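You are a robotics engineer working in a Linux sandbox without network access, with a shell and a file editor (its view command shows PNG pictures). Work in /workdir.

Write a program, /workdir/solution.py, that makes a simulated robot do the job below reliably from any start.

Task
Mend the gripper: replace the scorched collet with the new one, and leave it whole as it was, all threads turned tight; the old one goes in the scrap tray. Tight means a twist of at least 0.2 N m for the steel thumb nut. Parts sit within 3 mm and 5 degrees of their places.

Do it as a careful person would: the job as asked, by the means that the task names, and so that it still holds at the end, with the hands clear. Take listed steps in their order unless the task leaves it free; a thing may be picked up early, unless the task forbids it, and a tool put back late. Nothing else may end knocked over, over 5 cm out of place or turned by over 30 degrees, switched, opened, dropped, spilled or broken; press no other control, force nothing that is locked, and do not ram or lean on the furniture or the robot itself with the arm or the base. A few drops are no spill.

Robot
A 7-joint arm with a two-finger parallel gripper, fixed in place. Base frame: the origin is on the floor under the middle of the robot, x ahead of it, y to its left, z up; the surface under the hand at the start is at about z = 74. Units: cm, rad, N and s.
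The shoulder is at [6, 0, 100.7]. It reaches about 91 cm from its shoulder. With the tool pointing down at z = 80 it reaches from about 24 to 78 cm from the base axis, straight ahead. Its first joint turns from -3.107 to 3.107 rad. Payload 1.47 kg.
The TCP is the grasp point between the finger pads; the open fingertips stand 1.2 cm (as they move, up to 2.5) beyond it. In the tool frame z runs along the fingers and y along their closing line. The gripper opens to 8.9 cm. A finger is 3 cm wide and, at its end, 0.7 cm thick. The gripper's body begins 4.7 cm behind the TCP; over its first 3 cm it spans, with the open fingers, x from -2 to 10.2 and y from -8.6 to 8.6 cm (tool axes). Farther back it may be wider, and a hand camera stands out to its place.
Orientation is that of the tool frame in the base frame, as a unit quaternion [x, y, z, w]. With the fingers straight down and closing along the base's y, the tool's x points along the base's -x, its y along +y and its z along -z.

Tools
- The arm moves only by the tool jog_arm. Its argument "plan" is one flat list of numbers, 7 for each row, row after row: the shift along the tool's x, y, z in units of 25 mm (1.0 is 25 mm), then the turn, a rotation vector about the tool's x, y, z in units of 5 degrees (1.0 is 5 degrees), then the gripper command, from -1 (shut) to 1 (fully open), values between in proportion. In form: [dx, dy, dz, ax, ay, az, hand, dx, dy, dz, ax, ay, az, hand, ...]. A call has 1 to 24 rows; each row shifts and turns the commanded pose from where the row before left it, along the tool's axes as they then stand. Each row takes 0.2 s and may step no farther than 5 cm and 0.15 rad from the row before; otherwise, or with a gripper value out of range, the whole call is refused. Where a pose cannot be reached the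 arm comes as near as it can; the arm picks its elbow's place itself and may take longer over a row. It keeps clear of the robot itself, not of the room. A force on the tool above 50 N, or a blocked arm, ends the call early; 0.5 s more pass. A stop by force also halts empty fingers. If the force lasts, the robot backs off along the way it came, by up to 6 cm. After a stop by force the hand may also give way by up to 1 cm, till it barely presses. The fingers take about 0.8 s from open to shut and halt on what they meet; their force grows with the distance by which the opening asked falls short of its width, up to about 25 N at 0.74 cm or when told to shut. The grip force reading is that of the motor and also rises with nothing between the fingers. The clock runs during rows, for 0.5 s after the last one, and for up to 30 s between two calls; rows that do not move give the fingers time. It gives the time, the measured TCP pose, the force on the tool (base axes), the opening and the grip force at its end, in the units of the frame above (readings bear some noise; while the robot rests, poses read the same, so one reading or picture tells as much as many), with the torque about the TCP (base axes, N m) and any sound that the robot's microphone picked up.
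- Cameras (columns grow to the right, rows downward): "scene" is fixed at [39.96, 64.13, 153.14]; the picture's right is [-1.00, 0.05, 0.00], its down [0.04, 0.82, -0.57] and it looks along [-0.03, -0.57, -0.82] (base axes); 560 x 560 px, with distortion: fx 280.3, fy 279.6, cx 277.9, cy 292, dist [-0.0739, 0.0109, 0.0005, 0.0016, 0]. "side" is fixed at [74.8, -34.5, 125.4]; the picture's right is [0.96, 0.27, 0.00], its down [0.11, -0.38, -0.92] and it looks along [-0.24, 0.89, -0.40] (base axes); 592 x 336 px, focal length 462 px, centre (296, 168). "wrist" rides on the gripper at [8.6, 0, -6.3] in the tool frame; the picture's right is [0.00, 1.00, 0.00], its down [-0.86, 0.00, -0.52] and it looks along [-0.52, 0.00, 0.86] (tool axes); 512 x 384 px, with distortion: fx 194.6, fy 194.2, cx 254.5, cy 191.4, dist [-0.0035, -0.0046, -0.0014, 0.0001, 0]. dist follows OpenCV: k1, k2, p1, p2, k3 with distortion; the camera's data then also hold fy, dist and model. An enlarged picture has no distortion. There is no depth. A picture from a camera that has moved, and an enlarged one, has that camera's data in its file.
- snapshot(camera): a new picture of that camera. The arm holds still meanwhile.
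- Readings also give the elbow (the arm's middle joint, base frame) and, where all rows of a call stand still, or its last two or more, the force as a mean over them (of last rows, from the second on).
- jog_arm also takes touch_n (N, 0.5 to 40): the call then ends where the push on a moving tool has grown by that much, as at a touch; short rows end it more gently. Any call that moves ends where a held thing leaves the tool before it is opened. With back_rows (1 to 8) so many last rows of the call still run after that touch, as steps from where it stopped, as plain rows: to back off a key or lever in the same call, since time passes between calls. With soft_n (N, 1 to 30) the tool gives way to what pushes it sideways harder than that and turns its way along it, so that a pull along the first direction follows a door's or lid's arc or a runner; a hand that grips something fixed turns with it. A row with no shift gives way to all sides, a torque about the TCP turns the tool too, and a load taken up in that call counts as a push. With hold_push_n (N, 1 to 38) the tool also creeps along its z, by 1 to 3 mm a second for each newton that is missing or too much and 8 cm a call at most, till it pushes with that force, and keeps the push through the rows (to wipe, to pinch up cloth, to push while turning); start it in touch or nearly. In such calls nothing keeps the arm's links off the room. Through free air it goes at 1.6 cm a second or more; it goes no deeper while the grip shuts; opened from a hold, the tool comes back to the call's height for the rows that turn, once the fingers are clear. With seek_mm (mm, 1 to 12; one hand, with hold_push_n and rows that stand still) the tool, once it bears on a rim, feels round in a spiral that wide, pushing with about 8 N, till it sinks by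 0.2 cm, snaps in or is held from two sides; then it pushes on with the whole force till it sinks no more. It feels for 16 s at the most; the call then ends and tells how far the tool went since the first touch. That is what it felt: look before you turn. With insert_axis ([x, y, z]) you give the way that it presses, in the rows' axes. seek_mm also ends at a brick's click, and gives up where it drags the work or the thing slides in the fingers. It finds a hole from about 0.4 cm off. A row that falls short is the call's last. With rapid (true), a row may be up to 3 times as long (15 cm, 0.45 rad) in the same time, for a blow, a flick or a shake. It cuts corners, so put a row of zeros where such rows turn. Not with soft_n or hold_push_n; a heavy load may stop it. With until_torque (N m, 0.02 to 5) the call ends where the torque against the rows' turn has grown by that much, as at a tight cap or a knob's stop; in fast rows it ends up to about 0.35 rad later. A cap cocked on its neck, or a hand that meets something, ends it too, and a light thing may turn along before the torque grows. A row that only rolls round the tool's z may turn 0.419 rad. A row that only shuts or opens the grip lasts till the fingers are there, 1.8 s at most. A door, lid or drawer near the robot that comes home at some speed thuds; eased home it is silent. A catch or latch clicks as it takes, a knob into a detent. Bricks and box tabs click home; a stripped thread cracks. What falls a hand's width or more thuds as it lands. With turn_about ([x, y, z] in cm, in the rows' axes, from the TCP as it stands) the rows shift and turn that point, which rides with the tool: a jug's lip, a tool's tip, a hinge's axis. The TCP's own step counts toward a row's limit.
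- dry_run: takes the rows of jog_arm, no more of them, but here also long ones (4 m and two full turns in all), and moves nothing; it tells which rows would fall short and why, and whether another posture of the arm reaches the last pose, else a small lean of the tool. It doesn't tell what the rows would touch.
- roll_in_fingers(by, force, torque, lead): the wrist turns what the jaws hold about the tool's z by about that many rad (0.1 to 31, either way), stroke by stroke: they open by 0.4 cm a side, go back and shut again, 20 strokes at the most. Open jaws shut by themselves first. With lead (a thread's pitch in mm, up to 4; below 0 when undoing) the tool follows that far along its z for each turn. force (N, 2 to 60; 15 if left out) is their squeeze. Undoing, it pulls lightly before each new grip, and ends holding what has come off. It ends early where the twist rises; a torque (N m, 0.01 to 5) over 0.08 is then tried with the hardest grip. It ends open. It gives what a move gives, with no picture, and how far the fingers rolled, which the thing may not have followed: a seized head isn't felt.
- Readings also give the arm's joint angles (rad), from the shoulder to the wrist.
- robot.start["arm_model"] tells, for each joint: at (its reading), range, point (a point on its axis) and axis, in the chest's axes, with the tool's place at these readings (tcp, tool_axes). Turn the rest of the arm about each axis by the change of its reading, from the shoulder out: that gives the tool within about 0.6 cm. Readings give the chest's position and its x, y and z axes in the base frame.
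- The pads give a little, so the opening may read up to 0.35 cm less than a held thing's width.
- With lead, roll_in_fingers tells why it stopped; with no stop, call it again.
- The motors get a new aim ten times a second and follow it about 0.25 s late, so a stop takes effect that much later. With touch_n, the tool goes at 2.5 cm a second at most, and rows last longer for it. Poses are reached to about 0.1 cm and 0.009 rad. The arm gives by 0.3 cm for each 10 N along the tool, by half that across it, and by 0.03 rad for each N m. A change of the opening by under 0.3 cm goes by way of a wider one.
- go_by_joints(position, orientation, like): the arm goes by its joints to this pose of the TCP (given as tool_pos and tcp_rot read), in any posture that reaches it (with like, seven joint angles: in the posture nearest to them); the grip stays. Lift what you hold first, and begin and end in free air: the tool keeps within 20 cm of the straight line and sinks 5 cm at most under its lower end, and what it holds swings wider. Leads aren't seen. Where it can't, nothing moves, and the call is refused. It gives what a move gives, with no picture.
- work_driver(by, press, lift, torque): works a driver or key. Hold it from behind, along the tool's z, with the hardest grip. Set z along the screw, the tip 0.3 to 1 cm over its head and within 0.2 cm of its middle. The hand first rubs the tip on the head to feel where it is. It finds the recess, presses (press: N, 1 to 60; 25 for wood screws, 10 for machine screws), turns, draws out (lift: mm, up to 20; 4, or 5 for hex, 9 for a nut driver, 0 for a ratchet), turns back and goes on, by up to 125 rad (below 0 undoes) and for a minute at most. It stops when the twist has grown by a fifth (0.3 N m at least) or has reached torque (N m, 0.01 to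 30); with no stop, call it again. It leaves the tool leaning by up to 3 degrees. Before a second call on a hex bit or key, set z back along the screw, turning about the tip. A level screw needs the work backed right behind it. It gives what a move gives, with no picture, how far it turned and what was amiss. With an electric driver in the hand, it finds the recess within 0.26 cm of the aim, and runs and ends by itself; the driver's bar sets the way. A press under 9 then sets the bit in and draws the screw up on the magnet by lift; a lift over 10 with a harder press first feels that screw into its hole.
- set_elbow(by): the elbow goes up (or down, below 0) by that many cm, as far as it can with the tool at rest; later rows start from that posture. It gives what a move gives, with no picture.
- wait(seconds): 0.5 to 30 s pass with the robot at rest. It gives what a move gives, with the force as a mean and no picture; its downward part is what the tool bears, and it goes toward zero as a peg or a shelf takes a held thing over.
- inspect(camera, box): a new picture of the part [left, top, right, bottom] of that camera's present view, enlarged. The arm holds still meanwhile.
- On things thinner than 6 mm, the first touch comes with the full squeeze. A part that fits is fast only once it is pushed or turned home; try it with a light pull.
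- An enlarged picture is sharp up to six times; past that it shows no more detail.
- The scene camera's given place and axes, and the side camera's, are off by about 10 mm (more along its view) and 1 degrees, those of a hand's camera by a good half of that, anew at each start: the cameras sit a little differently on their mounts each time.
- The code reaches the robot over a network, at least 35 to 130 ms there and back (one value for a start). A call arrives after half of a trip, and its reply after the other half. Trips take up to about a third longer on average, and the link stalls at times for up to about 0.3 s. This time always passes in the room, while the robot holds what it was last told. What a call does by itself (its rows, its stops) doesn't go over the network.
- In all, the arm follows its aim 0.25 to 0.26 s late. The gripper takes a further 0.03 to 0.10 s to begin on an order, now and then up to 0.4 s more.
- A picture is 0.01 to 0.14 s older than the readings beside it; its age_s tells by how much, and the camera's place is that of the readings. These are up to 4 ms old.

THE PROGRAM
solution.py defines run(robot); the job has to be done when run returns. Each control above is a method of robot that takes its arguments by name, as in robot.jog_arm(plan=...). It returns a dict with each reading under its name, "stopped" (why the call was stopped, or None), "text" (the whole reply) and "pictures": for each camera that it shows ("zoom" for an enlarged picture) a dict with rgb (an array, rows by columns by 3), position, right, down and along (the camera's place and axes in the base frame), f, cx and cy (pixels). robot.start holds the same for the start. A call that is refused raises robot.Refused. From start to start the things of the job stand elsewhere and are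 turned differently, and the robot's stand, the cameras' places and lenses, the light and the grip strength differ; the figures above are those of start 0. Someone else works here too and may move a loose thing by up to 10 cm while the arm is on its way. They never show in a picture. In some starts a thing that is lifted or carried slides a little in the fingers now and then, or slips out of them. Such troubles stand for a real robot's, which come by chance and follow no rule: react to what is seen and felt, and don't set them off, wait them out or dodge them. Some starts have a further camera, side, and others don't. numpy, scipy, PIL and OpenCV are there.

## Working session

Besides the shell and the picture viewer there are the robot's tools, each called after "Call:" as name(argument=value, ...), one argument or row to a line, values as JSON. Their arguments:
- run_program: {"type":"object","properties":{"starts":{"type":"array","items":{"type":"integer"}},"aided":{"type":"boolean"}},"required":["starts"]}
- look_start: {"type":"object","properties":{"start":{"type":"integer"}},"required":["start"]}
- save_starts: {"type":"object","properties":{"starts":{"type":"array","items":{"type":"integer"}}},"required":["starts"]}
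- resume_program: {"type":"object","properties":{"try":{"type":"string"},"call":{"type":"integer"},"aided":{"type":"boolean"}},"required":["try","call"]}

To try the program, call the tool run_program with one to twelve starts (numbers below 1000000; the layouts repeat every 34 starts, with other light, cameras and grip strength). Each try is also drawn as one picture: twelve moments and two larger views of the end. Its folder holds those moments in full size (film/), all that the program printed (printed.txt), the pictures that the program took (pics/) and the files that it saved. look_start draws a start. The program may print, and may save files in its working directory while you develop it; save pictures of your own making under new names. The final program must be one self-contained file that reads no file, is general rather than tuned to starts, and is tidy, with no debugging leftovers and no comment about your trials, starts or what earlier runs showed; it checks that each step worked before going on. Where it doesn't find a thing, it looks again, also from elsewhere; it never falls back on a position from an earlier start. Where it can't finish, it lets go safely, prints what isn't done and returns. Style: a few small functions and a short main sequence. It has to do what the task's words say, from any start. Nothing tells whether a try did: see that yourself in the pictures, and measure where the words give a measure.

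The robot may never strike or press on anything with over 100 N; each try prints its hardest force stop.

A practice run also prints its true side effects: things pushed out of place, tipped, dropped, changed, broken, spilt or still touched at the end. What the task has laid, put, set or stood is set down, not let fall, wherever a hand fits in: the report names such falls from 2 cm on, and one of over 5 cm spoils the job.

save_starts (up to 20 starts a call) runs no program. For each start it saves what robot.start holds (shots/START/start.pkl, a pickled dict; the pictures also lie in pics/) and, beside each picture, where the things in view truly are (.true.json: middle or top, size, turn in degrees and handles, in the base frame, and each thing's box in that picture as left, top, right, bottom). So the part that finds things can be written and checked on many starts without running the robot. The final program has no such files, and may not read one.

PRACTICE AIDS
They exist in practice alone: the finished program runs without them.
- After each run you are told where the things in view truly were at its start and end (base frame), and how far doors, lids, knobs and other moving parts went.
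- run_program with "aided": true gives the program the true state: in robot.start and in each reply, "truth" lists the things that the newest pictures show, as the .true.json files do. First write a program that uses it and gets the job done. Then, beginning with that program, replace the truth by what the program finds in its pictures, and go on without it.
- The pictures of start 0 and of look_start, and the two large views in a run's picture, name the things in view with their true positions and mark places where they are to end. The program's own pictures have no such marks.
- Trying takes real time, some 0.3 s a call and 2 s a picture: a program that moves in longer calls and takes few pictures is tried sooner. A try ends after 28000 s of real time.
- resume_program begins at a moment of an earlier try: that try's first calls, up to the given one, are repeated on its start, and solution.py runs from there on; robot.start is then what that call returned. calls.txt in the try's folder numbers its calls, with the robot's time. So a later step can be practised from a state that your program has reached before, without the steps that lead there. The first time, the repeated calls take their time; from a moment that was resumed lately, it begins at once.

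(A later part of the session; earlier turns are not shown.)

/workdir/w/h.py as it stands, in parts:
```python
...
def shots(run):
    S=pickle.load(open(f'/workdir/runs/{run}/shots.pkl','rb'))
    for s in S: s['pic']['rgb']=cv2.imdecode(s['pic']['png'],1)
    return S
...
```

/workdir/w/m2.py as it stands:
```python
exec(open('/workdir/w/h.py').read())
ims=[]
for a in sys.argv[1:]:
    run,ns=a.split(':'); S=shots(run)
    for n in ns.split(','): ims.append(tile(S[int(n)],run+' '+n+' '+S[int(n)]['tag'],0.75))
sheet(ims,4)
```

View /workdir/w/m.png

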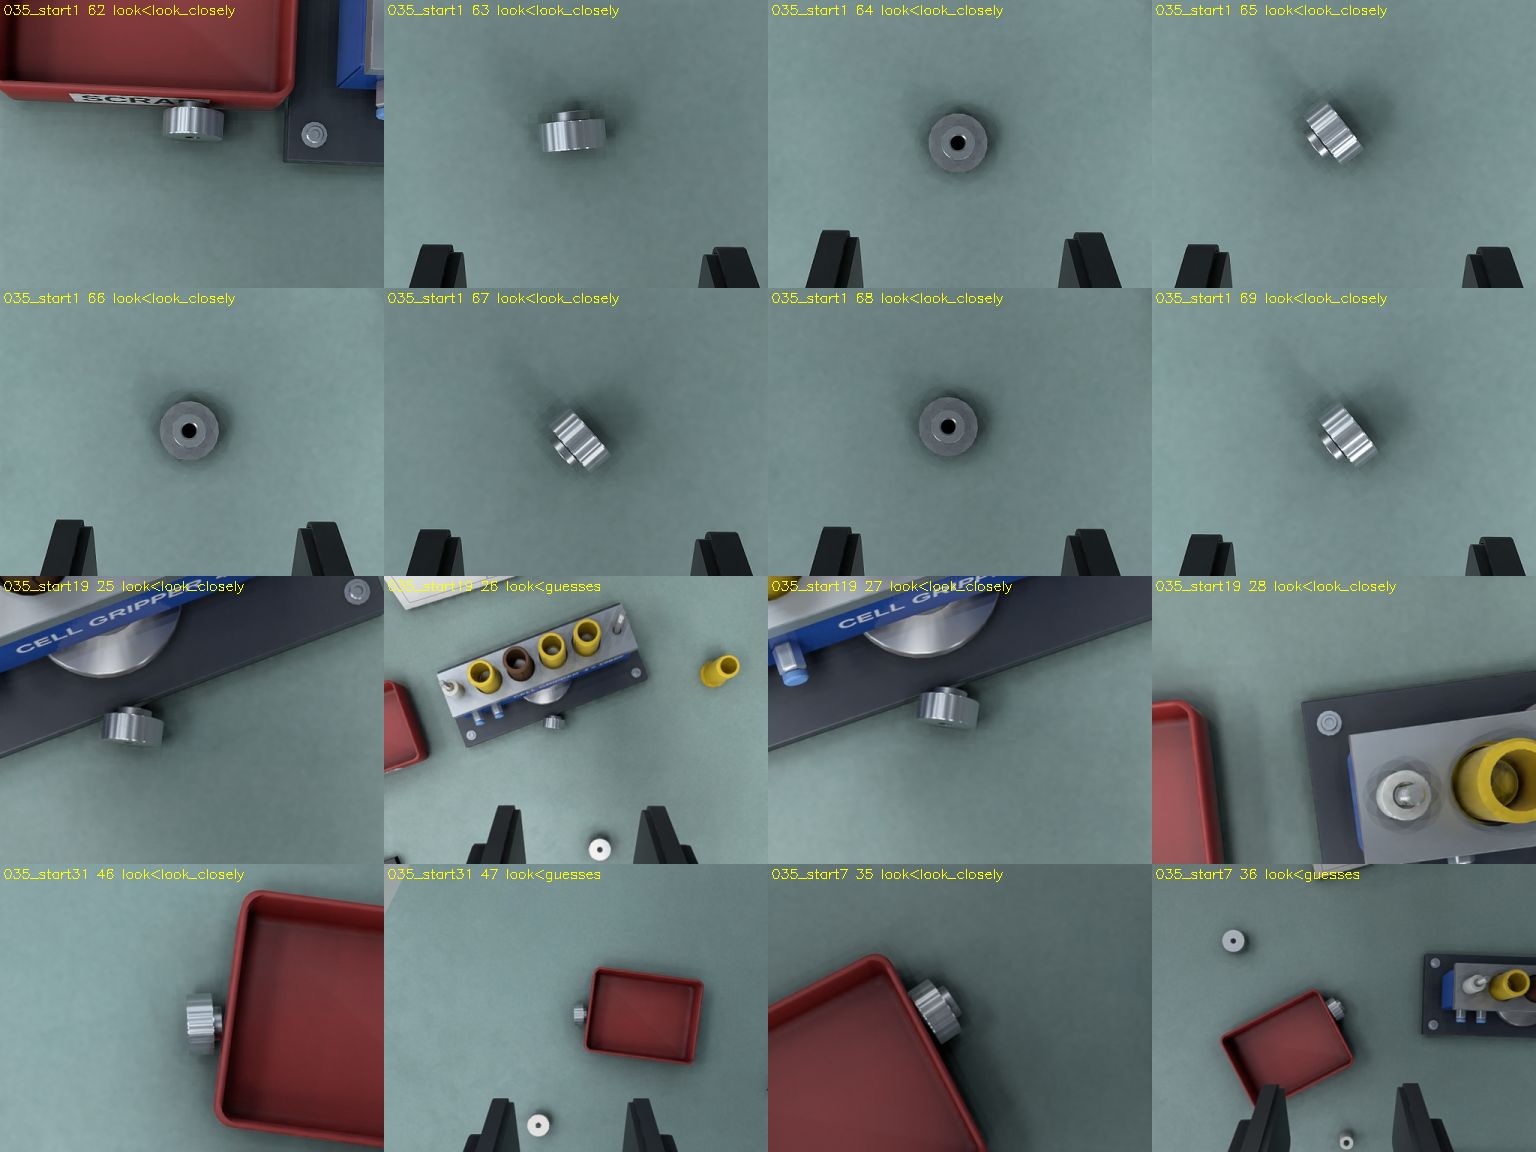

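```bash
cd /workdir && for a in "19 24" "31 45" "7 34" "31 78" "6 66"; do set -- $a; echo "== $a"; awk -v p="WALLCASE.* shot $2 " '$0~p{f=1} f{print} /^WALL /{if(f)exit}' runs/035_start$1/log.txt | grep -B4 -A4 '^ TAKE [0-9]' | grep -v '^     \|settle' | cut -c1-170 | head -16; done; python3 - <<'E'
exec(open('/workdir/w/h.py').read())
S=shots('035_start1'); print([t for t in S[65]['truth'] if 'nut' in t['name']])
E
ls w
```

```text
== 19 24
   shot 41 [189, 108, 329, 213]
   candidates thumb nut INVERTED [-4.37 43.8  76.26][0. 0. 0.] 2.0 0.1 -> ['0.84 [-5.07 43.3  76.26]', '0.04 [-6.37 45.2  76.26]', '0.04 [-3.87 45.2  76.26]'] (0.0s)
  recognise thumb nut INVERTED [-4.37 43.8  76.26][0. 0. 0.] -> 0.84 [-5.07 43.3  76.26][0. 0. 0.] ERR [-29.07   5.2    0.84] yaw -121.0 tilt 0 (0.0s)
 TAKE 698.8 thumb nut INVERTED
  grasps thumb nut INVERTED -> [-5.27 44.05 77.8 ][104.3  25.8  -0. ] polar [ 1.82 45.47 77.8   0.    0.45 -0.  ] room 4.1 (0.5s)
--
   shot 42 [189, 108, 329, 213]
   candidates thumb nut INVERTED [-5.07 43.3  76.26][0. 0. 0.] 2.0 0.1 -> ['0.84 [-5.07 43.2  76.26]', '0.04 [-6.37 45.1  76.26]', '0.03 [-6.57 41.4  76.26]'] (0.0s)
  recognise thumb nut INVERTED [-5.07 43.3  76.26][0. 0. 0.] -> 0.84 [-5.07 43.2  76.26][0. 0. 0.] ERR [-29.07   5.1    0.84] yaw -121.0 tilt 0 (0.0s)
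 TAKE 723.9 thumb nut INVERTED
  grasps thumb nut INVERTED -> [-5.85 43.29 77.8 ][173.1  25.8  -0. ] polar [ 1.84 44.88 77.8   1.18  0.45 -0.  ] room 4.1 (0.5s)
--
   shot 43 [190, 108, 330, 213]
   candidates thumb nut INVERTED [-5.07 43.2  76.26][0. 0. 0.] 2.0 0.1 -> ['0.85 [-4.97 43.3  76.26]', '0.04 [-6.87 41.3  76.26]', '0.04 [-7.07 45.1  76.26]'] (0.0s)
  recognise thumb nut INVERTED [-5.07 43.2  76.26][0. 0. 0.] -> 0.85 [-4.97 43.3  76.26][0. 0. 0.] ERR [-28.97   5.2    0.84] yaw -121.0 tilt 0 (0.0s)
 TAKE 751.2 thumb nut INVERTED
== 31 45
   shot 58 [189, 123, 319, 221]
   candidates thumb nut INVERTED [37.12 23.55 76.25][-45.   0.   0.] 2.0 0.1 -> ['0.88 [37.54 23.12 76.25]', '0.04 [35.28 22.56 76.25]', '0.03 [39.94 23.55 76.25]'] (0.0s
  recognise thumb nut INVERTED [37.12 23.55 76.25][-45.   0.   0.] -> 0.88 [37.54 23.12 76.25][-45.   0.   0.] ERR [ 20.94 -22.78   0.83] yaw -92.0 tilt 0 (0.0s)
 TAKE 1050.7 thumb nut INVERTED
  grasps thumb nut INVERTED -> [38.17 23.59 77.79][36.2 25.8 -0. ] polar [ 0.63 39.89 77.79  0.    0.45 -0.  ] room 4.1 (0.5s)
--
   shot 59 [188, 124, 321, 224]
   candidates thumb nut INVERTED [37.54 23.12 76.25][-45.   0.   0.] 2.0 0.1 -> ['0.90 [37.54 23.12 76.25]', '0.04 [39.73 23.62 76.25]', '0.04 [35.49 22.35 76.25]'] (0.0s
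  recognise thumb nut INVERTED [37.54 23.12 76.25][-45.   0.   0.] -> 0.90 [37.54 23.12 76.25][-45.   0.   0.] ERR [ 20.94 -22.78   0.83] yaw -92.0 tilt 0 (0.0s)
 TAKE 1078.4 thumb nut INVERTED
  grasps thumb nut INVERTED -> [38.2  22.71 77.79][-32.5  25.8  -0. ] polar [ 0.61 39.4  77.79 -1.18  0.45 -0.  ] room 4.1 (0.6s)
--
   shot 60 [185, 122, 319, 222]
   candidates thumb nut INVERTED [37.54 23.12 76.25][-45.   0.   0.] 2.0 0.1 -> ['0.84 [37.47 23.05 76.25]', '0.03 [40.09 23.41 76.25]', '0.03 [35.42 22.42 76.25]'] (0.0s
  recognise thumb nut INVERTED [37.54 23.12 76.25][-45.   0.   0.] -> 0.84 [37.47 23.05 76.25][-45.   0.   0.] ERR [ 20.87 -22.85   0.83] yaw -92.0 tilt 0 (0.0s)
 TAKE 1107.4 thumb nut INVERTED
== 7 34
   shot 39 [189, 133, 321, 231]
   candidates thumb nut INVERTED [ 38.62 -17.67  76.24][-90.   0.   0.] 2.0 0.1 -> ['0.85 [ 38.01 -18.27  76.24]', '0.37 [ 38.02 -15.67  76.24]', '0.02 [ 40.02 -16.57  76
  recognise thumb nut INVERTED [ 38.62 -17.67  76.24][-90.   0.   0.] -> 0.85 [ 38.01 -18.27  76.24][-90.   0.   0.] ERR [-20.29 -21.07   0.22] yaw -144.0 tilt 90 (0.0s)
 TAKE 742.0 thumb nut INVERTED
  grasps thumb nut INVERTED -> [ 38.69 -18.66  77.78][-29.7  25.8  -0. ] polar [-0.52 37.64 77.78  0.    0.45 -0.  ] room 4.1 (0.6s)
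--
   shot 40 [189, 135, 322, 234]
   candidates thumb nut INVERTED [ 38.01 -18.27  76.24][-90.   0.   0.] 2.0 0.1 -> ['0.84 [ 38.01 -18.37  76.24]', '0.02 [ 36.02 -16.57  76.24]', '0.02 [ 36.01 -19.97  76
  recognise thumb nut INVERTED [ 38.01 -18.27  76.24][-90.   0.   0.] -> 0.84 [ 38.01 -18.37  76.24][-90.   0.   0.] ERR [-20.29 -21.17   0.22] yaw -144.0 tilt 90 (0.0s)
 TAKE 767.4 thumb nut INVERTED
  grasps thumb nut INVERTED -> [ 37.9  -19.14  77.78][-98.6  25.8   0. ] polar [-0.54 37.2  77.78 -1.18  0.45  0.  ] room 4.1 (0.5s)
--
   shot 41 [187, 135, 320, 234]
   candidates thumb nut INVERTED [ 38.01 -18.37  76.24][-90.   0.   0.] 2.0 0.1 -> ['0.83 [ 38.51 -18.47  76.24]', '0.03 [ 36.62 -16.57  76.24]', '0.02 [ 36.41 -20.07  76
  recognise thumb nut INVERTED [ 38.01 -18.37  76.24][-90.   0.   0.] -> 0.83 [ 38.51 -18.47  76.24][-90.   0.   0.] ERR [-19.79 -21.27   0.22] yaw -144.0 tilt 90 (0.0s)
 TAKE 793.5 thumb nut INVERTED
== 31 78
  recognise spacer [24.28 55.21 76.  ][154.   0.   0.] -> 0.31 [24.61 55.14 76.  ][154.   0.   0.] truth [([50.7, 41.9, 82.0], -45.0, 0), ([24.6, 54.7, 74.7], 153.0, 90)]
   candidates spacer LYING [24.28 55.21 74.8 ][154.   0.   0.] 2.0 0.1 -> ['0.80 [24.56 54.63 74.8 ]', '0.44 [25.39 56.56 74.8 ]', '0.39 [23.88 55.07 74.8 ]'] (0.4s)
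  recognise spacer LYING [24.28 55.21 74.8 ][154.   0.   0.] -> 0.80 [24.56 54.63 74.8 ][-117.8    0.     0. ] ERR [-0.04 -0.07  0.1 ] yaw 153.0 tilt 90 (0.4s)
 TAKE 1591.0 spacer LYING
  grasps spacer LYING -> [23.53 55.14 76.68][-26.2  -1.1  -0. ] polar [ 1.26 57.85 76.68 -1.72 -0.02 -0.  ] room 3.4 (0.4s)
--
  recognise spacer [24.56 54.63 76.  ][-117.8    0.     0. ] -> 0.32 [24.04 54.22 76.  ][-117.8    0.     0. ] truth [([50.7, 41.9, 82.0], -45.0, 0), ([24.6, 54.7, 74.7],
   candidates spacer LYING [24.56 54.63 74.8 ][-117.8    0.     0. ] 2.0 0.1 -> ['0.82 [24.56 54.63 74.8 ]', '0.42 [25.58 56.35 74.8 ]', '0.34 [23.8  54.91 74.8 ]'] (0.3s
  recognise spacer LYING [24.56 54.63 74.8 ][-117.8    0.     0. ] -> 0.82 [24.56 54.63 74.8 ][-119.1    0.     0. ] ERR [-0.04 -0.07  0.1 ] yaw 153.0 tilt 90 (0.3s)
 TAKE 1617.4 spacer LYING
  grasps spacer LYING -> [23.59 55.04 76.68][157.2  -1.1  -0. ] polar [ 1.26 57.78 76.68  1.48 -0.02 -0.  ] room 3.3 (0.3s)
--
  recognise spacer [24.56 54.63 76.  ][-119.1    0.     0. ] -> 0.33 [24.12 54.16 76.  ][-119.1    0.     0. ] truth [([50.7, 41.9, 82.0], -45.0, 0), ([24.6, 54.6, 74.7],
   candidates spacer LYING [24.56 54.63 74.8 ][-119.1    0.     0. ] 2.0 0.1 -> ['0.79 [24.56 54.63 74.8 ]', '0.44 [25.44 56.43 74.8 ]', '0.38 [23.81 54.93 74.8 ]'] (0.4s
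  recognise spacer LYING [24.56 54.63 74.8 ][-119.1    0.     0. ] -> 0.79 [24.56 54.63 74.8 ][-120.3    0.     0. ] ERR [-0.04  0.03  0.1 ] yaw 153.0 tilt 90 (0.4s)
 TAKE 1642.3 spacer LYING
== 6 66
   candidates new collet [33.23 60.77 78.03][-153.3    0.     0. ] 2.0 0.1 -> ['0.93 [33.23 60.77 78.03]', '0.06 [32.88 59.47 78.03]', '0.04 [35.02 59.66 78.03]'] (0.0s)
  recognise new collet [33.23 60.77 78.03][-153.3    0.     0. ] -> 0.91 [33.26 60.74 78.02][-153.3    0.     0. ] ERR [-0.04  0.04  0.02] yaw 72.0 tilt 0 (0.0s)
 TAKE 1299.0 new collet
  grasps new collet -> [33.26 60.74 77.81][111.7   0.   -0. ] polar [ 1.15 66.58 77.81  0.8   0.   -0.  ] room 3.7 (0.4s)
--
   candidates new collet [33.26 60.74 78.03][-153.3    0.     0. ] 2.0 0.1 -> ['0.91 [33.17 60.7  78.03]', '0.06 [32.51 59.58 78.03]', '0.03 [32.63 62.67 78.03]'] (0.0s)
  recognise new collet [33.26 60.74 78.03][-153.3    0.     0. ] -> 0.90 [33.28 60.71 78.02][-153.3    0.     0. ] ERR [-0.02  0.01  0.02] yaw 72.0 tilt 0 (0.0s)
 TAKE 1324.1 new collet
  grasps new collet -> [33.28 60.71 77.81][-66.   0.  -0.] polar [ 1.15 66.56 77.81 -2.3   0.   -0.  ] room 3.6 (0.4s)
--
   candidates new collet [33.28 60.71 78.03][-153.3    0.     0. ] 2.0 0.1 -> ['0.93 [33.37 60.75 78.03]', '0.11 [32.7  59.63 78.03]', '0.03 [32.92 62.76 78.03]'] (0.0s)
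  recognise new collet [33.28 60.71 78.03][-153.3    0.     0. ] -> 0.91 [33.31 60.72 78.02][-153.3    0.     0. ] ERR [0.01 0.02 0.02] yaw 72.0 tilt 0 (0.0s)
 TAKE 1354.6 new collet
  grasps new collet -> [33.84 59.7  77.84][117.3  -1.1   0. ] polar [ 1.13 65.88 77.84  0.91 -0.02  0.  ] room 3.4 (0.5s)
--
   candidates new collet [33.31 60.72 78.03][-153.3    0.     0. ] 2.0 0.1 -> ['0.93 [33.31 60.72 78.03]', '0.06 [32.82 59.47 78.03]', '0.03 [35.01 59.34 78.03]'] (0.0s)
[{'name': 'steel thumb nut', 'centre': [38.6, -16.7, 75.3], 'size': [2.7, 2.7, 1.5], 'yaw': -169.0, 'tilt': 90, 'foot_top_z': [73.7, 77.0]}, {'name': 'steel thumb nut', 'centre': [37.6, -29.7, 74.7], 'size': [2.7, 2.7, 1.5], 'yaw': 145.0, 'tilt': 0, 'foot_top_z': [74.0, 75.5]}]
L.sh
aided.py
cal010.pkl
clean.py
clean_033.py
dev.py
e1.py
e10.py
e11.py
e2.py
e3.py
e4.py
e5.py
e6.py
e7.py
e8.py
e9.py
ed.py
exp_t.py
exp_t2.py
g1.py
g2.py
h.py
inj.py
lib.py
m.png
m1.png
m2.png
m2.py
m_0.png
m_5.png
m_scene.png
m_side.png
m_wrist.png
mont.py
ms.py
ov.py
p1.py
p2.py
p26.py
p27.py
p28.py
p29.py
p3.py
p4.py
p5.py
p6.py
sh.py
slips.py
sum.sh
summ.py
t1.py
t10.py
t11.py
t12.py
t13.py
t14.py
t15.pkl
t15.py
t16.py
t17.py
t18.py
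t19.py
t2.py
t20.py
t21.py
t3.py
t4.py
t5.py
t6.py
t7.py
t8.py
t9.py
vis0.py
vis1.py
weak.py
x1.py
x2.py
x3.py
x5.py
x6.py
```

```bash
cd /workdir && for a in "31 78" "6 66" "7 88"; do set -- $a; echo "== $a"; awk -v p="WALLCASE.* shot $2 " '/recognise scrap tray/{t=$0} $0~p{f=1; print t} f{print} /^WALL /{if(f)exit}' runs/035_start$1/log.txt | grep  'tray\|grasps\|feel\|RAISED\|touch' | grep -v 'WALL' | cut -c1-190 | head -16; done; python3 w/m2.py 035_start31:78,79,82,86 035_start6:66,67,68,70 035_start7:88,89,90,91
```

```text
== 31 78
  recognise scrap tray [32.57 54.41 77.  ][-26.   0.   0.] -> 0.89 [33.04 54.23 76.98][-25.6   0.    0. ] ERR [-0.06  0.03 -0.02] yaw -26.0 tilt 0 (0.1s)
  grasps spacer LYING -> [23.53 55.14 76.68][-26.2  -1.1  -0. ] polar [ 1.26 57.85 76.68 -1.72 -0.02 -0.  ] room 3.4 (0.4s)
     . 1605.7 [23.66 55.27 78.99][-26.2  -1.1   0.4] aim [0. 0. 0.] F [-0.7, -0.5, 1.6] Tz 0.0 w 3.76 0.0 q3 0.318 q5 -0.278 q7 1.904 ez 122.15 {'stopped': "stopped in row 5: touch; the comm
     . 1607.0 [23.67 55.14 79.01][-26.2  -1.1   0.5] aim [0. 0. 0.] F [-0.1, 0.5, 1.5] Tz 0.02 w 3.76 0.0 q3 0.318 q5 -0.278 q7 1.904 ez 121.75 {'stopped': "stopped in row 4: touch; the comm
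   feel 76.68097005614057 0.3 -> False z 79.01 (0.0s)
 TAKE RAISED Missed('something is in the way at the spacer')
   feel 90.0 0.5 -> True z 89.89 (0.0s)
  grasps spacer LYING -> [23.59 55.04 76.68][157.2  -1.1  -0. ] polar [ 1.26 57.78 76.68  1.48 -0.02 -0.  ] room 3.3 (0.3s)
     . 1630.9 [23.63 55.16 79.05][157.2  -0.7  -0.2] aim [0. 0. 0.] F [-0.5, -1.2, 2.6] Tz -0.05 w 3.76 0.1 q3 0.271 q5 -0.194 q7 -1.361 ez 122.17 {'stopped': "stopped in row 5: touch; the c
     . 1632.2 [23.63 55.07 79.02][157.2  -0.9  -0.2] aim [0. 0. 0.] F [-0.3, -0.7, 1.9] Tz -0.02 w 3.76 0.0 q3 0.274 q5 -0.194 q7 -1.361 ez 122.18 {'stopped': "stopped in row 4: touch; the c
   feel 76.68097005614057 0.3 -> False z 79.02 (0.0s)
 TAKE RAISED Missed('something is in the way at the spacer')
   feel 90.0 0.5 -> True z 89.94 (0.0s)
  grasps spacer LYING -> [23.42 54.81 76.68][-9.  -1.1 -0. ] polar [ 1.26 57.51 76.68 -1.42 -0.02 -0.  ] room 2.1 (0.4s)
     . 1657.8 [23.41 54.88 78.99][-9.1 -0.9  0.3] aim [0. 0. 0.] F [-0.6, 0.9, 1.3] Tz 0.07 w 3.8 0.3 q3 0.356 q5 -0.3 q7 1.621 ez 122.06 {'stopped': "stopped in row 5: touch; the commanded 
     . 1659.1 [23.4  54.86 78.99][-8.9 -1.   0.2] aim [0. 0. 0.] F [-1.2, 0.5, 0.7] Tz 0.0 w 3.8 1.0 q3 0.354 q5 -0.3 q7 1.621 ez 122.01 {'stopped': "stopped in row 4: touch; the commanded p
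== 6 66
  recognise scrap tray [40.16 59.68 77.03][-63.2   0.    0. ] -> 0.88 [40.16 59.68 77.  ][-63.3   0.    0. ] ERR [-0.04 -0.02  0.  ] yaw -63.0 tilt 0 (0.1s)
  grasps new collet -> [33.26 60.74 77.81][111.7   0.   -0. ] polar [ 1.15 66.58 77.81  0.8   0.   -0.  ] room 3.7 (0.4s)
     . 1313.3 [33.19 60.64 79.39][111.7   0.1  -0.5] aim [0. 0. 0.] F [-0.6, -0.8, 2.1] Tz 0.01 w 4.01 0.0 q3 0.38 q5 -0.354 q7 -0.62 ez 115.33 {'stopped': "stopped in row 14: touch; the com
     . 1314.8 [33.41 60.76 79.32][111.6   0.1  -0.3] aim [0. 0. 0.] F [0.3, -1.6, 2.3] Tz 0.01 w 4.01 0.5 q3 0.38 q5 -0.353 q7 -0.623 ez 114.73 {'stopped': "stopped in row 5: touch; the comm
   feel 77.80779320320504 0.3 -> False z 79.32 (0.0s)
 TAKE RAISED Missed('something is in the way at the new collet')
   feel 90.0 0.5 -> True z 89.95 (0.0s)
  grasps new collet -> [33.28 60.71 77.81][-66.   0.  -0.] polar [ 1.15 66.56 77.81 -2.3   0.   -0.  ] room 3.6 (0.4s)
     . 1341.5 [33.4  60.71 79.37][-65.9   0.1   0.4] aim [0. 0. 0.] F [-1.9, -0.6, 2.0] Tz -0.01 w 4.01 0.0 q3 -0.066 q5 0.059 q7 2.269 ez 115.54 {'stopped': "stopped in row 14: touch; the c
     . 1343.1 [33.47 60.73 79.36][-66.   -0.    0.4] aim [0. 0. 0.] F [-0.1, 0.0, 2.0] Tz -0.01 w 4.01 0.1 q3 -0.068 q5 0.058 q7 2.271 ez 115.74 {'stopped': "stopped in row 4: touch; the com
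   feel 77.80884666711025 0.3 -> False z 79.36 (0.0s)
 TAKE RAISED Missed('something is in the way at the new collet')
   feel 90.0 0.5 -> True z 89.73 (0.0s)
  grasps new collet -> [33.84 59.7  77.84][117.3  -1.1   0. ] polar [ 1.13 65.88 77.84  0.91 -0.02  0.  ] room 3.4 (0.5s)
     . 1369.9 [33.9  59.52 79.41][117.2  -1.1  -0.1] aim [0. 0. 0.] F [-0.1, -0.2, 2.2] Tz -0.02 w 4.01 0.0 q3 0.431 q5 -0.372 q7 -0.724 ez 115.66 {'stopped': "stopped in row 15: touch; the 
     . 1371.3 [33.81 59.62 79.41][117.2  -1.2  -0.2] aim [0. 0. 0.] F [0.1, -0.6, 2.4] Tz 0.0 w 4.01 0.6 q3 0.429 q5 -0.372 q7 -0.721 ez 115.84 {'stopped': "stopped in row 4: touch; the comm
== 7 88
  recognise scrap tray [52.13  9.45 76.99][-57.9   0.    0. ] -> 0.89 [52.14  9.48 76.97][-57.9   0.    0. ] ERR [-0.06 -0.02 -0.03] yaw -58.0 tilt 0 (0.1s)
  grasps spacer LYING -> [58.2  -6.13 76.67][95.3 -1.1 -0. ] polar [-0.12 52.56 76.67  1.78 -0.02 -0.  ] room 3.1 (0.3s)
     . 1881.4 [58.25 -6.32 77.44][95.1 -0.6  0.1] aim [0. 0. 0.] F [-0.9, -0.6, 0.5] Tz 0.02 w 3.8 0.3 q3 -0.424 q5 0.339 q7 -2.018 ez 124.05 {'stopped': "stopped in row 10: touch; the comma
     . 1882.6 [58.26 -6.27 77.4 ][95.1 -0.7  0. ] aim [0. 0. 0.] F [-0.3, 0.7, -0.3] Tz 0.01 w 3.8 0.1 q3 -0.421 q5 0.339 q7 -2.018 ez 123.91 {'stopped': "stopped in row 3: touch; the comman
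   feel 76.67278639476326 0.3 -> False z 77.40 (0.0s)
 TAKE RAISED Missed('something is in the way at the spacer')
   feel 90.0 0.5 -> True z 89.92 (0.0s)
  grasps spacer LYING -> [58.26 -5.97 76.87][-88.  -51.6  -0. ] polar [-0.11 52.6  76.87 -1.42 -0.9  -0.  ] room 2.8 (0.3s)
   feel 76.87258216721152 0.3 -> True z 77.01 (0.0s)
   feel 85.81452082185392 0.4 -> True z 85.79 (0.0s)
   feel 77.80836760848337 0.5 -> True z 77.78 (0.0s)
     . 1940.6 [41.4  -0.21 77.01][ 68.  -51.6   0.1] aim [0. 0. 0.] F [0.3, -1.0, 0.5] Tz 0.03 w 2.01 22.1 q3 0.723 q5 -2.651 q7 0.766 ez 115.24 {'stopped': "stopped in row 10: touch; the co
     . 1942.0 [41.41 -0.24 77.01][ 68.  -51.6   0.1] aim [0. 0. 0.] F [0.2, -0.1, 0.6] Tz -0.01 w 2.01 22.0 q3 0.721 q5 -2.648 q7 0.764 ez 115.19 {'stopped': "stopped in row 4: touch; the co
   feel 75.50836760848337 0.12 -> False z 77.01 (0.0s)
  grasps spacer LYING -> [42.88  0.53 77.05][-28.3  25.8  -0. ] polar [ 0.01 36.88 77.05 -0.51  0.45 -0.  ] room 5.0 (0.3s)
   feel 77.0469275998694 0.3 -> True z 77.02 (0.0s)
```

View /workdir/w/m.png

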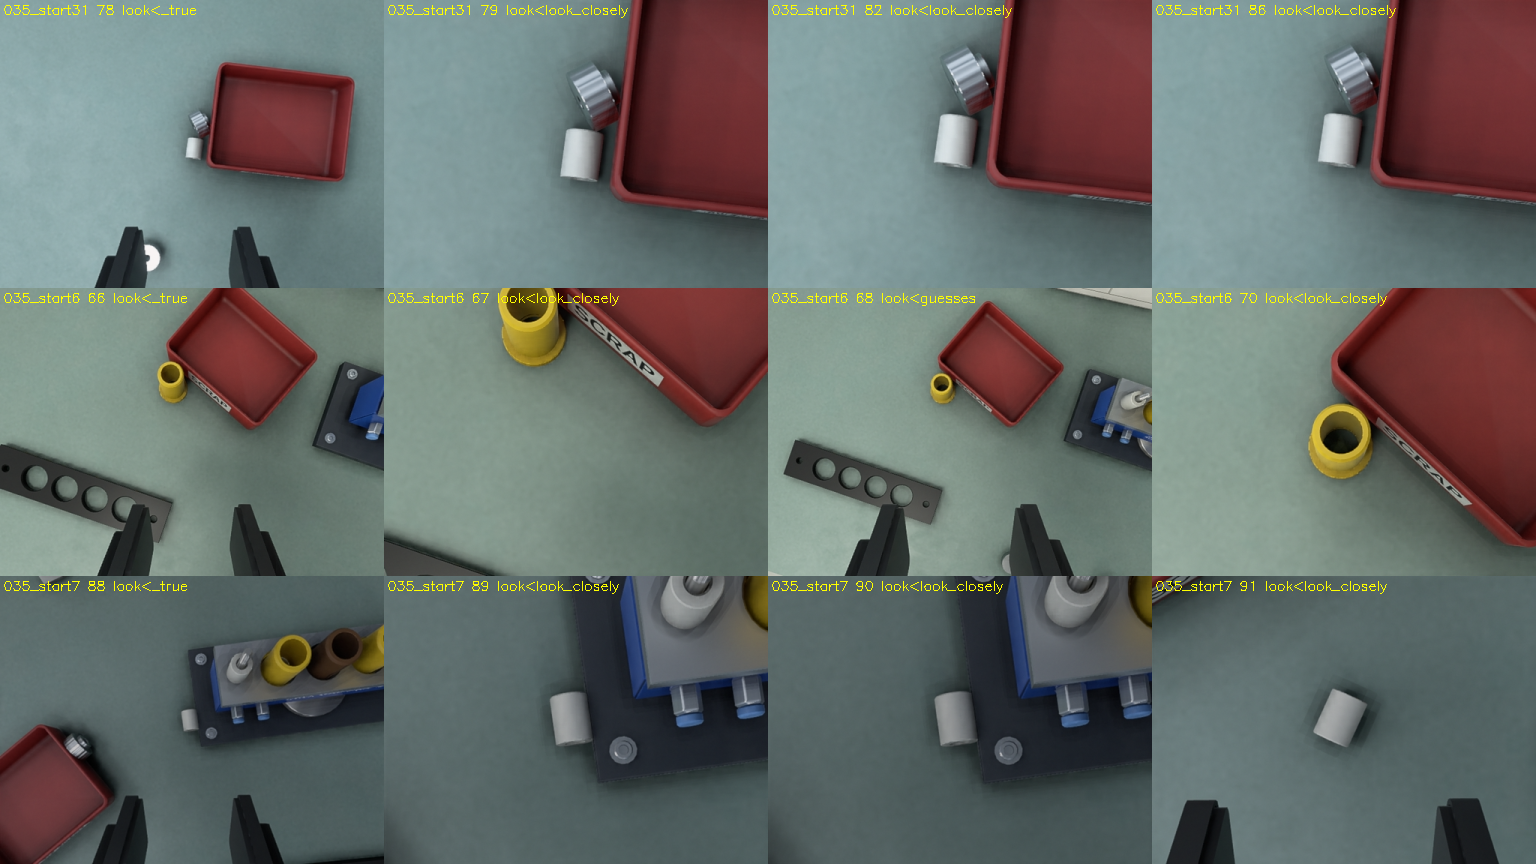

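```bash
cd /workdir && cat mk.sh && cat src/a_geo.py src/b_see.py
```

```text
#!/bin/sh
cd /workdir; cat src/a_geo.py src/b_see.py src/c_arm.py src/d_site.py src/e_job.py > w/clean.py
if [ "$1" = clean ]; then cp w/clean.py solution.py; else cat w/clean.py w/dev.py $1 > solution.py; fi
python3 -c "exec(open('/workdir/solution.py').read())"; wc -l w/clean.py
"""Replaces the scorched collet of a cell gripper. Lengths are in cm, angles in rad.

Poses are 4x4 matrices in the base frame. A part's frame lies in the middle of its top face, z up, x along it.
"""
from contextlib import suppress
from dataclasses import dataclass, replace
from functools import cache
from itertools import product
from operator import itemgetter

import cv2
import numpy as np
from numpy.linalg import inv, norm
from scipy.spatial.transform import Rotation


class Trouble(Exception):
    """A step can't be done."""


class Missed(Trouble):
    """A part isn't in the fingers as it should be, and has to be taken anew."""


# ---------------------------------------------------------------- geometry

def pose(x=0., y=0., z=0., yaw=0., pitch=0., roll=0.):
    result = np.eye(4)
    result[:3, :3] = Rotation.from_euler('ZYX', [yaw, pitch, roll]).as_matrix()
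    result[:3, 3] = x, y, z
    return result


def apply(frame, points):
    return points @ frame[:3, :3].T + frame[:3, 3]


def raised(frame, by):
    return pose(z=by) @ frame


def at_height(frame, z):
    return raised(frame, z - frame[2, 3])


def turned_to(frame, yaw):
    """A level frame at the same point."""
    return pose(*frame[:3, 3], yaw)


def heading(frame):
    return np.arctan2(frame[1, 0], frame[0, 0])


def apart(a, b):
    """The distance between two poses, seen from above."""
    return norm(a[:2, 3] - b[:2, 3])


def wrap(angle):
    return (angle + np.pi) % (2 * np.pi) - np.pi


def beside(points, top, size):
    """How far points are beside a box, seen from above."""
    return (abs(apply(inv(top), points)[..., :2]) - np.array(size[:2]) / 2).max(-1)


def gap(points, top, size):
    """How far points are beside or above a box."""
    return np.maximum(beside(points, top, size), points[:, 2] - top[2, 3])


def ring(radius, x=0., z=0., hole=False):
    """A round rim, as rows of (point, outward normal)."""
    angles = np.linspace(0, 2 * np.pi, 36, endpoint=False)
    out = np.c_[np.cos(angles), np.sin(angles), 0 * angles]
    return np.stack([out * radius + [x, 0, z], -out if hole else out], 1)


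def oblong(length, width, x=0., step=0.4):
    """A rectangular rim, as rows of (point, outward normal)."""
    rows = []
    for side in (-1, 1):
        rows += [[(x + s, side * width / 2, 0), (0, side, 0)] for s in np.arange((step - length) / 2, length / 2, step)]
        rows += [[(x + side * length / 2, s, 0), (side, 0, 0)] for s in np.arange((step - width) / 2, width / 2, step)]
    return np.array(rows)


def barrel(length, width, x=0.):
    """The edges of a cylinder on its side, as they are seen from above."""
    rims = oblong(length, width, x, 0.15)
    rims[:, 0, 2] = np.sqrt(np.maximum(width ** 2 / 4 - rims[:, 0, 1] ** 2, 0))
    return rims


# ---------------------------------------------------------------- the things of the job

@dataclass(eq=False)
class Kind:
    """A sort of part, standing or lying in one way. A part on its side has its frame on its axis, x toward its top."""
    name: str
    size: tuple              # length, width, height of the frame over the ground
    rims: np.ndarray         # edges of the top face
    face: np.ndarray         # points that show its colour
    colour: str
    grip: float = 0.15       # height of the fingertips over the ground when it is gripped
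    wall: float = 0.         # depth of the side walls that can't be told from the top face
    righted: 'Kind' = None   # if it has fallen over: what a quarter turn makes of it
    par: float = 1.          # how well it must match to be believed, against other parts

    @property
    def round(self):
        return self.size[0] == self.size[1]

    @property
    def small(self):
        return self.size[0] < 5

    @property
    def shape(self):
        return replace(self, colour='any')


@dataclass(eq=False)
class Part:
    kind: Kind
    place: np.ndarray           # where it was last seen or put
    home: np.ndarray = None     # its place in the gripper that is mended
    spot: np.ndarray = None     # where it may wait on the bench


BENCH = 74.
PINS, STUDS = (-5.4, -1.8, 1.8, 5.4), (-8.8, 8.8)                  # along the gripper
KEEPER_TOP, PIN_TOP, COLLET_TOP, STUD_TOP = 7., 7.3, 9.8, 11.1     # over the bench
LEAD, THREAD = 0.1, 0.6                                            # a nut's travel in one turn, and in all
TRAY_FLOOR = 0.4
TIGHT = 0.22                                                       # N m; 0.2 is asked for
FIXTURE_BOXES = [(pose(z=1), (23, 10.4)), (pose(z=5.8), (20.5, 4.8)), (pose(z=COLLET_TOP), (13.4, 2.6)),
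                 *((pose(x, 0, STUD_TOP), (0.6, 0.6)) for x in STUDS)]
TRAY_BOXES = [(pose(z=TRAY_FLOOR - 3), (13, 10)), *((pose(6.3 * side), (0.4, 10)) for side in (-1, 1)),
              *((pose(0, 4.8 * side), (13, 0.4)) for side in (-1, 1))]
PLATE_RIMS = np.vstack([oblong(20.5, 4.8)] + [ring(1.5, x, hole=True) for x in PINS])
COLLET_RIMS = np.vstack([ring(1.19), ring(0.93, hole=True)])
NUT_RIMS = np.vstack([ring(1.32), ring(0.34, hole=True)])

NUT = Kind('thumb nut', (2.7, 2.7, 1.45), NUT_RIMS, ring(0.85), 'light', 0.25)
SPACER = Kind('spacer', (1.6, 1.6, 2.), np.vstack([ring(0.76), ring(0.435, hole=True)]), ring(0.6), 'light', 0.3)
STRIPPER = Kind('stripper plate', (20.5, 4.8, 0.8), PLATE_RIMS, oblong(16, 3.9), 'dark', 0.1, 0.8, par=1.1)
KEEPER = Kind('keeper plate', (20.5, 4.8, 0.8), PLATE_RIMS, oblong(16, 3.9), 'light', 0.1, 0.8, par=1.1)
NEW_COLLET = Kind('new collet', (2.6, 2.6, 4.), COLLET_RIMS, ring(1.06), 'yellow', 1.3)
OLD_COLLET = Kind('scorched collet', (2.6, 2.6, 4.), COLLET_RIMS, ring(1.06), 'brown', 1.3)
TRAY = Kind('scrap tray', (13., 10., 3.), oblong(13, 10), oblong(10, 7), 'red')
COLLET_ROW = Kind('row of collets', (20.5, 4.8, COLLET_TOP),
                  np.vstack([ring(r, x) for x in PINS for r in (1.19, 0.93)]),
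                  np.vstack([ring(1.06, x) for x in PINS]), 'yellow')

KNURL = np.array([[(x, 1.35 * np.sin(angle), 1.35 * np.cos(angle)), (0, 1, 0)]
                  for x, angle in product((0, 0.25, 0.5), np.linspace(-0.8, 0.8, 12))])
LYING_COLLET_RIMS = np.vstack([barrel(4, 2.6), barrel(0.4, 3.3, -1.8)]) @ pose(pitch=-0.1)[:3, :3]
NUT_ON_EDGE = Kind(NUT.name, (1.45, 2.7, 1.35), np.vstack([barrel(1, 2.7, 0.225), barrel(0.45, 1.45, -0.5), KNURL]),
                   ring(2.3, z=-1.35), 'bench', righted=NUT, par=0.62)
FALLEN = [NUT_ON_EDGE,
          Kind(NUT.name, NUT.size, np.vstack([ring(1.32, z=-0.45), ring(0.72)]), ring(0.55), 'light', 0.1,
               righted=NUT_ON_EDGE),
          Kind(SPACER.name, (2., 1.6, 0.8), barrel(2, 1.6), oblong(1.4, 1), 'light', righted=SPACER),
          *(Kind(kind.name, (4., 2.6, 1.45), LYING_COLLET_RIMS, oblong(3, 1.6), kind.colour, righted=kind, par=0.9)
            for kind in (NEW_COLLET, OLD_COLLET))]

# ---------------------------------------------------------------- seeing

class View:
    """A picture of the hand camera, with the pose of the tool and that of the camera on the tool."""

    def __init__(self, picture, tool, mount):
        self.image = cv2.GaussianBlur(picture['rgb'].astype(np.float32), (0, 0), 0.8)
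        self.focus, self.centre = picture['f'], np.array([picture['cx'], picture['cy']])
        self.tool, self.mount = tool, mount
        shades = np.log(self.image[::8, ::8].reshape(-1, 3) + 8)
        green = shades[:, 1] - shades[:, 0]
        self.bench = np.median(shades[green >= np.percentile(green, 60)], axis=0)

    @property
    def camera(self):
        return self.tool @ self.mount

    def pixels(self, points):
        """Projects points that are given in the camera's frame."""
        return self.focus * points[..., :2] / np.maximum(points[..., 2:], 0.1) + self.centre

    def sample(self, pixels):
        pixels = pixels.astype(np.float32)
        return cv2.remap(self.image, pixels[..., 0], pixels[..., 1], cv2.INTER_CUBIC, borderMode=cv2.BORDER_REPLICATE)

    def shades(self, pixels):
        """Log colours against the bench's."""
        return np.log(np.maximum(self.sample(pixels), 0) + 8) - self.bench

    def shows(self, pixels):
        return ((pixels > 2) & (pixels < np.array(self.image.shape[1::-1]) - 3)).all(-1)

    def flat(self, plane, cells, step):
        """The picture laid on a plane (rows go with y), and where it covers it."""
        x, y = np.meshgrid(*[np.arange(-n, n + 1) * step for n in cells])
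        pixels = self.pixels(apply(inv(self.camera) @ plane, np.dstack([x, y, 0 * x])))
        return self.shades(pixels), self.shows(pixels)

    def edges(self, frame, rims, reach):
        """The picture's edges within reach (px) of the rims of a thing whose frame the camera sees so."""
        points = apply(frame, rims[:, 0])
        at = self.pixels(points)
        along = self.pixels(points + 0.01 * np.cross(rims[:, 1], [0, 0, 1]) @ frame[:3, :3].T) - at
        across = along[:, ::-1] * [1, -1] / (norm(along, axis=1, keepdims=True) + 1e-12)
        steps = np.arange(-reach - 1, reach + 1.1, 0.5)
        profile = np.log(np.maximum(self.sample(at[:, None] + steps[:, None] * across[:, None]), 0) + 40)
        slope = norm(profile[:, 2:] - profile[:, :-2], axis=2)
        left, mid, right, steps = slope[:, :-2], slope[:, 1:-1], slope[:, 2:], steps[2:-2]
        merit = ((mid > left) & (mid >= right)) * np.sqrt(mid) * np.exp(-0.5 * (steps / reach) ** 2)
        best = np.arange(len(at)), merit.argmax(1)
        offset = steps[best[1]] + 0.25 * (left - right)[best] / np.minimum((left - 2 * mid + right)[best], -1e-6)
        weight = np.clip(mid[best] / 0.06, 0, 1) * (merit[best] > 0) * self.shows(at)
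        return at + np.clip(offset, -reach, reach)[:, None] * across, across, weight


def colours(flat, covered):
    """The colour classes of a flat picture."""
    red, green, blue = np.moveaxis(flat, 2, 0)
    red, blue, light = red - green, blue - green, (red + green + blue) / 3
    vivid = (blue < -0.3) | (red > 0.35)
    return {'bench': covered & (np.hypot(red, blue) < 0.05) & (abs(light) < 0.45),
            'yellow': (blue < -0.3) & (red < -blue) & (green > -0.8),
            'brown': (red > 0.22) & (blue < 0) & (blue > -1.3 * red) & (light < -0.15),
            'red': (red > 0.35) & (blue > -0.15),
            'any': covered, 'dark': light < -0.3, 'light': ~vivid & (light > -0.4)}


def stencil(points, values, step):
    """A filter kernel that averages the values at these points."""
    cells = np.round(points / step).astype(int)
    half = abs(cells).max(0)
    kernel = np.zeros(2 * half[::-1] + 1, np.float32)
    np.add.at(kernel, (cells[:, 1] + half[1], cells[:, 0] + half[0]), values / len(points))
    return kernel


def match(view, kind, plane, spread, yaws=(0.,), step=0.1, count=6):
    """The places of a plane, within spread (x, y) of its middle, most like the kind's top face: (score, pose)."""
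    inner = np.ceil(np.array(spread) / step).astype(int)
    margin = int(norm(kind.rims[:, 0], axis=1).max() / step) + 3
    flat, covered = view.flat(plane, inner + margin, step)
    if not covered.any():
        return []
    slope = cv2.Sobel(flat, -1, 1, 0) + 1j * cv2.Sobel(flat, -1, 0, 1)
    field = (slope ** 2).sum(2) / ((abs(slope) ** 2).sum(2) + 0.1) * covered
    tint = colours(flat, covered)[kind.colour].astype(np.float32)
    eye = (inv(plane) @ view.camera)[:3, 3]
    best, turn = np.full((2, *2 * inner[::-1] + 1), -1.)
    for yaw in yaws:
        rims, face = (apply(pose(yaw=yaw), rows) for rows in (kind.rims, kind.face))
        for rows in (rims, face):
            rows[:, 0] -= rows[:, 0, 2:] * eye / eye[2]
        normal = (rims[:, 1, 0] + 1j * rims[:, 1, 1]) ** 2
        score = sum(cv2.filter2D(part(field), -1, stencil(rims[:, 0, :2], part(normal), step))
                    for part in (np.real, np.imag))
        score *= np.minimum(cv2.filter2D(tint, -1, stencil(face[:, 0, :2], 1.6, step)), 1)
        score = score[margin:-margin, margin:-margin] / kind.par
        best, turn = np.maximum(best, score), np.where(score > best, yaw, turn)
    found = []
    for _ in range(count):
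        row, column = np.unravel_index(best.argmax(), best.shape)
        shift = (np.array([column, row]) - inner) * step
        found.append((best[row, column], plane @ pose(*shift, yaw=turn[row, column])))
        cv2.circle(best, (int(column), int(row)), int(kind.size[1] / 2 / step), -1., -1)
    return found


def fit(views, rims, frames, spread, reaches, first=None):
    """The values x, each about within its spread, with which rims seen at frames(x) lie on the views' edges.

    The edges are first sought at the frames `first`, if given. Also gives the share of the rims that were seen.
    """
    def project(values):
        return np.vstack([view.pixels(apply(frame, rims[:, 0])) for view, frame in zip(views, frames(values * spread))])

    x, unit = np.zeros(len(spread)), np.eye(len(spread))
    for reach in reaches:
        found = [view.edges(frame, rims, reach) for view, frame in zip(views, first or frames(x * spread))]
        (edge, across, weight), first = map(np.concatenate, zip(*found)), None
        at = project(x)
        miss = ((at - edge) * across).sum(1)
        slopes = np.stack([((project(x + 1e-3 * row) - at) * across).sum(1) * 1e3 for row in unit], 1)
        trust = weight
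        for _ in range(8):
            change = -np.linalg.solve(slopes.T @ (slopes * trust[:, None]) + unit, slopes.T @ (trust * miss) + x)
            left = miss + slopes @ change
            trust = weight / (1 + (4 * left / reach) ** 2)
        x += change
    return x * spread, np.mean(weight * (abs(left) < 2))


def refine(view, kind, guess, spread):
    """Fits a part's pose, which may differ from the guess by the spread (x, y, z, yaw, pitch, roll)."""
    seen = inv(view.camera) @ guess
    rims = kind.rims.copy()
    rims[((inv(seen)[:3, 3] - rims[:, 0]) * rims[:, 1]).sum(1) > 0, 0, 2] -= kind.wall
    x, share = fit([view], rims, lambda values: [seen @ pose(*values)], np.array(spread), (5, 3, 2, 2))
    return guess @ pose(*x), share


def tint(view, kind, place):
    """The share of a part's top face that has its colour."""
    pixels = view.pixels(apply(inv(view.camera) @ place, kind.face[None, :, 0]))
    return colours(view.shades(pixels), view.shows(pixels))[kind.colour].mean()


def candidates(view, kind, plane, spread, turn=np.pi / 2):
    """Places of a level plane, within spread of its middle, that look like the kind's top face: (score, pose)."""
    turn = np.pi if kind.righted else turn
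    yaws = [0.] if kind.round else np.arange(-turn, turn, min(0.13, 0.5 / kind.size[0]))
    return match(view, kind, plane, (spread, spread), yaws, 0.1 if kind.small else 0.2)


def recognise(view, kind, guess, spread=2.):
    """What is most like a part near the guess: (score, pose). The pose of an upright part is exact."""
    found = [one for one in candidates(view, kind, guess, spread, 0.1)[:2] if one[0] > 0]
    if not kind.righted:
        places = [refine(view, kind, place, [0.3, 0.3, 0.02, 0 if kind.round else 0.03, 0, 0])[0] for _, place in found]
        found = [one for place in places for one in match(view, kind, place, (0, 0), count=1)]
    return max(found, key=itemgetter(0), default=(0, guess))


def measure(view, kind, guess):
    """The pose of a part between the fingers. Its depth in the picture is trusted only if it has slid."""
    planes = [guess @ pose(z=z, pitch=pitch) for z, pitch in product(np.linspace(-.8, .8, 5), np.linspace(-.2, .2, 5))]
    best = max((match(view, kind, plane, (1.2, 0.2), step=0.05 if kind.round else 0.1, count=1)[0]
                for plane in planes), key=itemgetter(0))[1]
    free, seen = refine(view, kind, best, [0.3, 0.1, 0.3, 0.003, 0.1, 0.003])
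    near, seen_near = refine(view, kind, guess, [0.05, 0.05, 0.002, 0.003, 0.001, 0.001])
    return free if seen > max(0.5, seen_near) and norm((free - guess)[:3, 3]) > 0.25 else near
```

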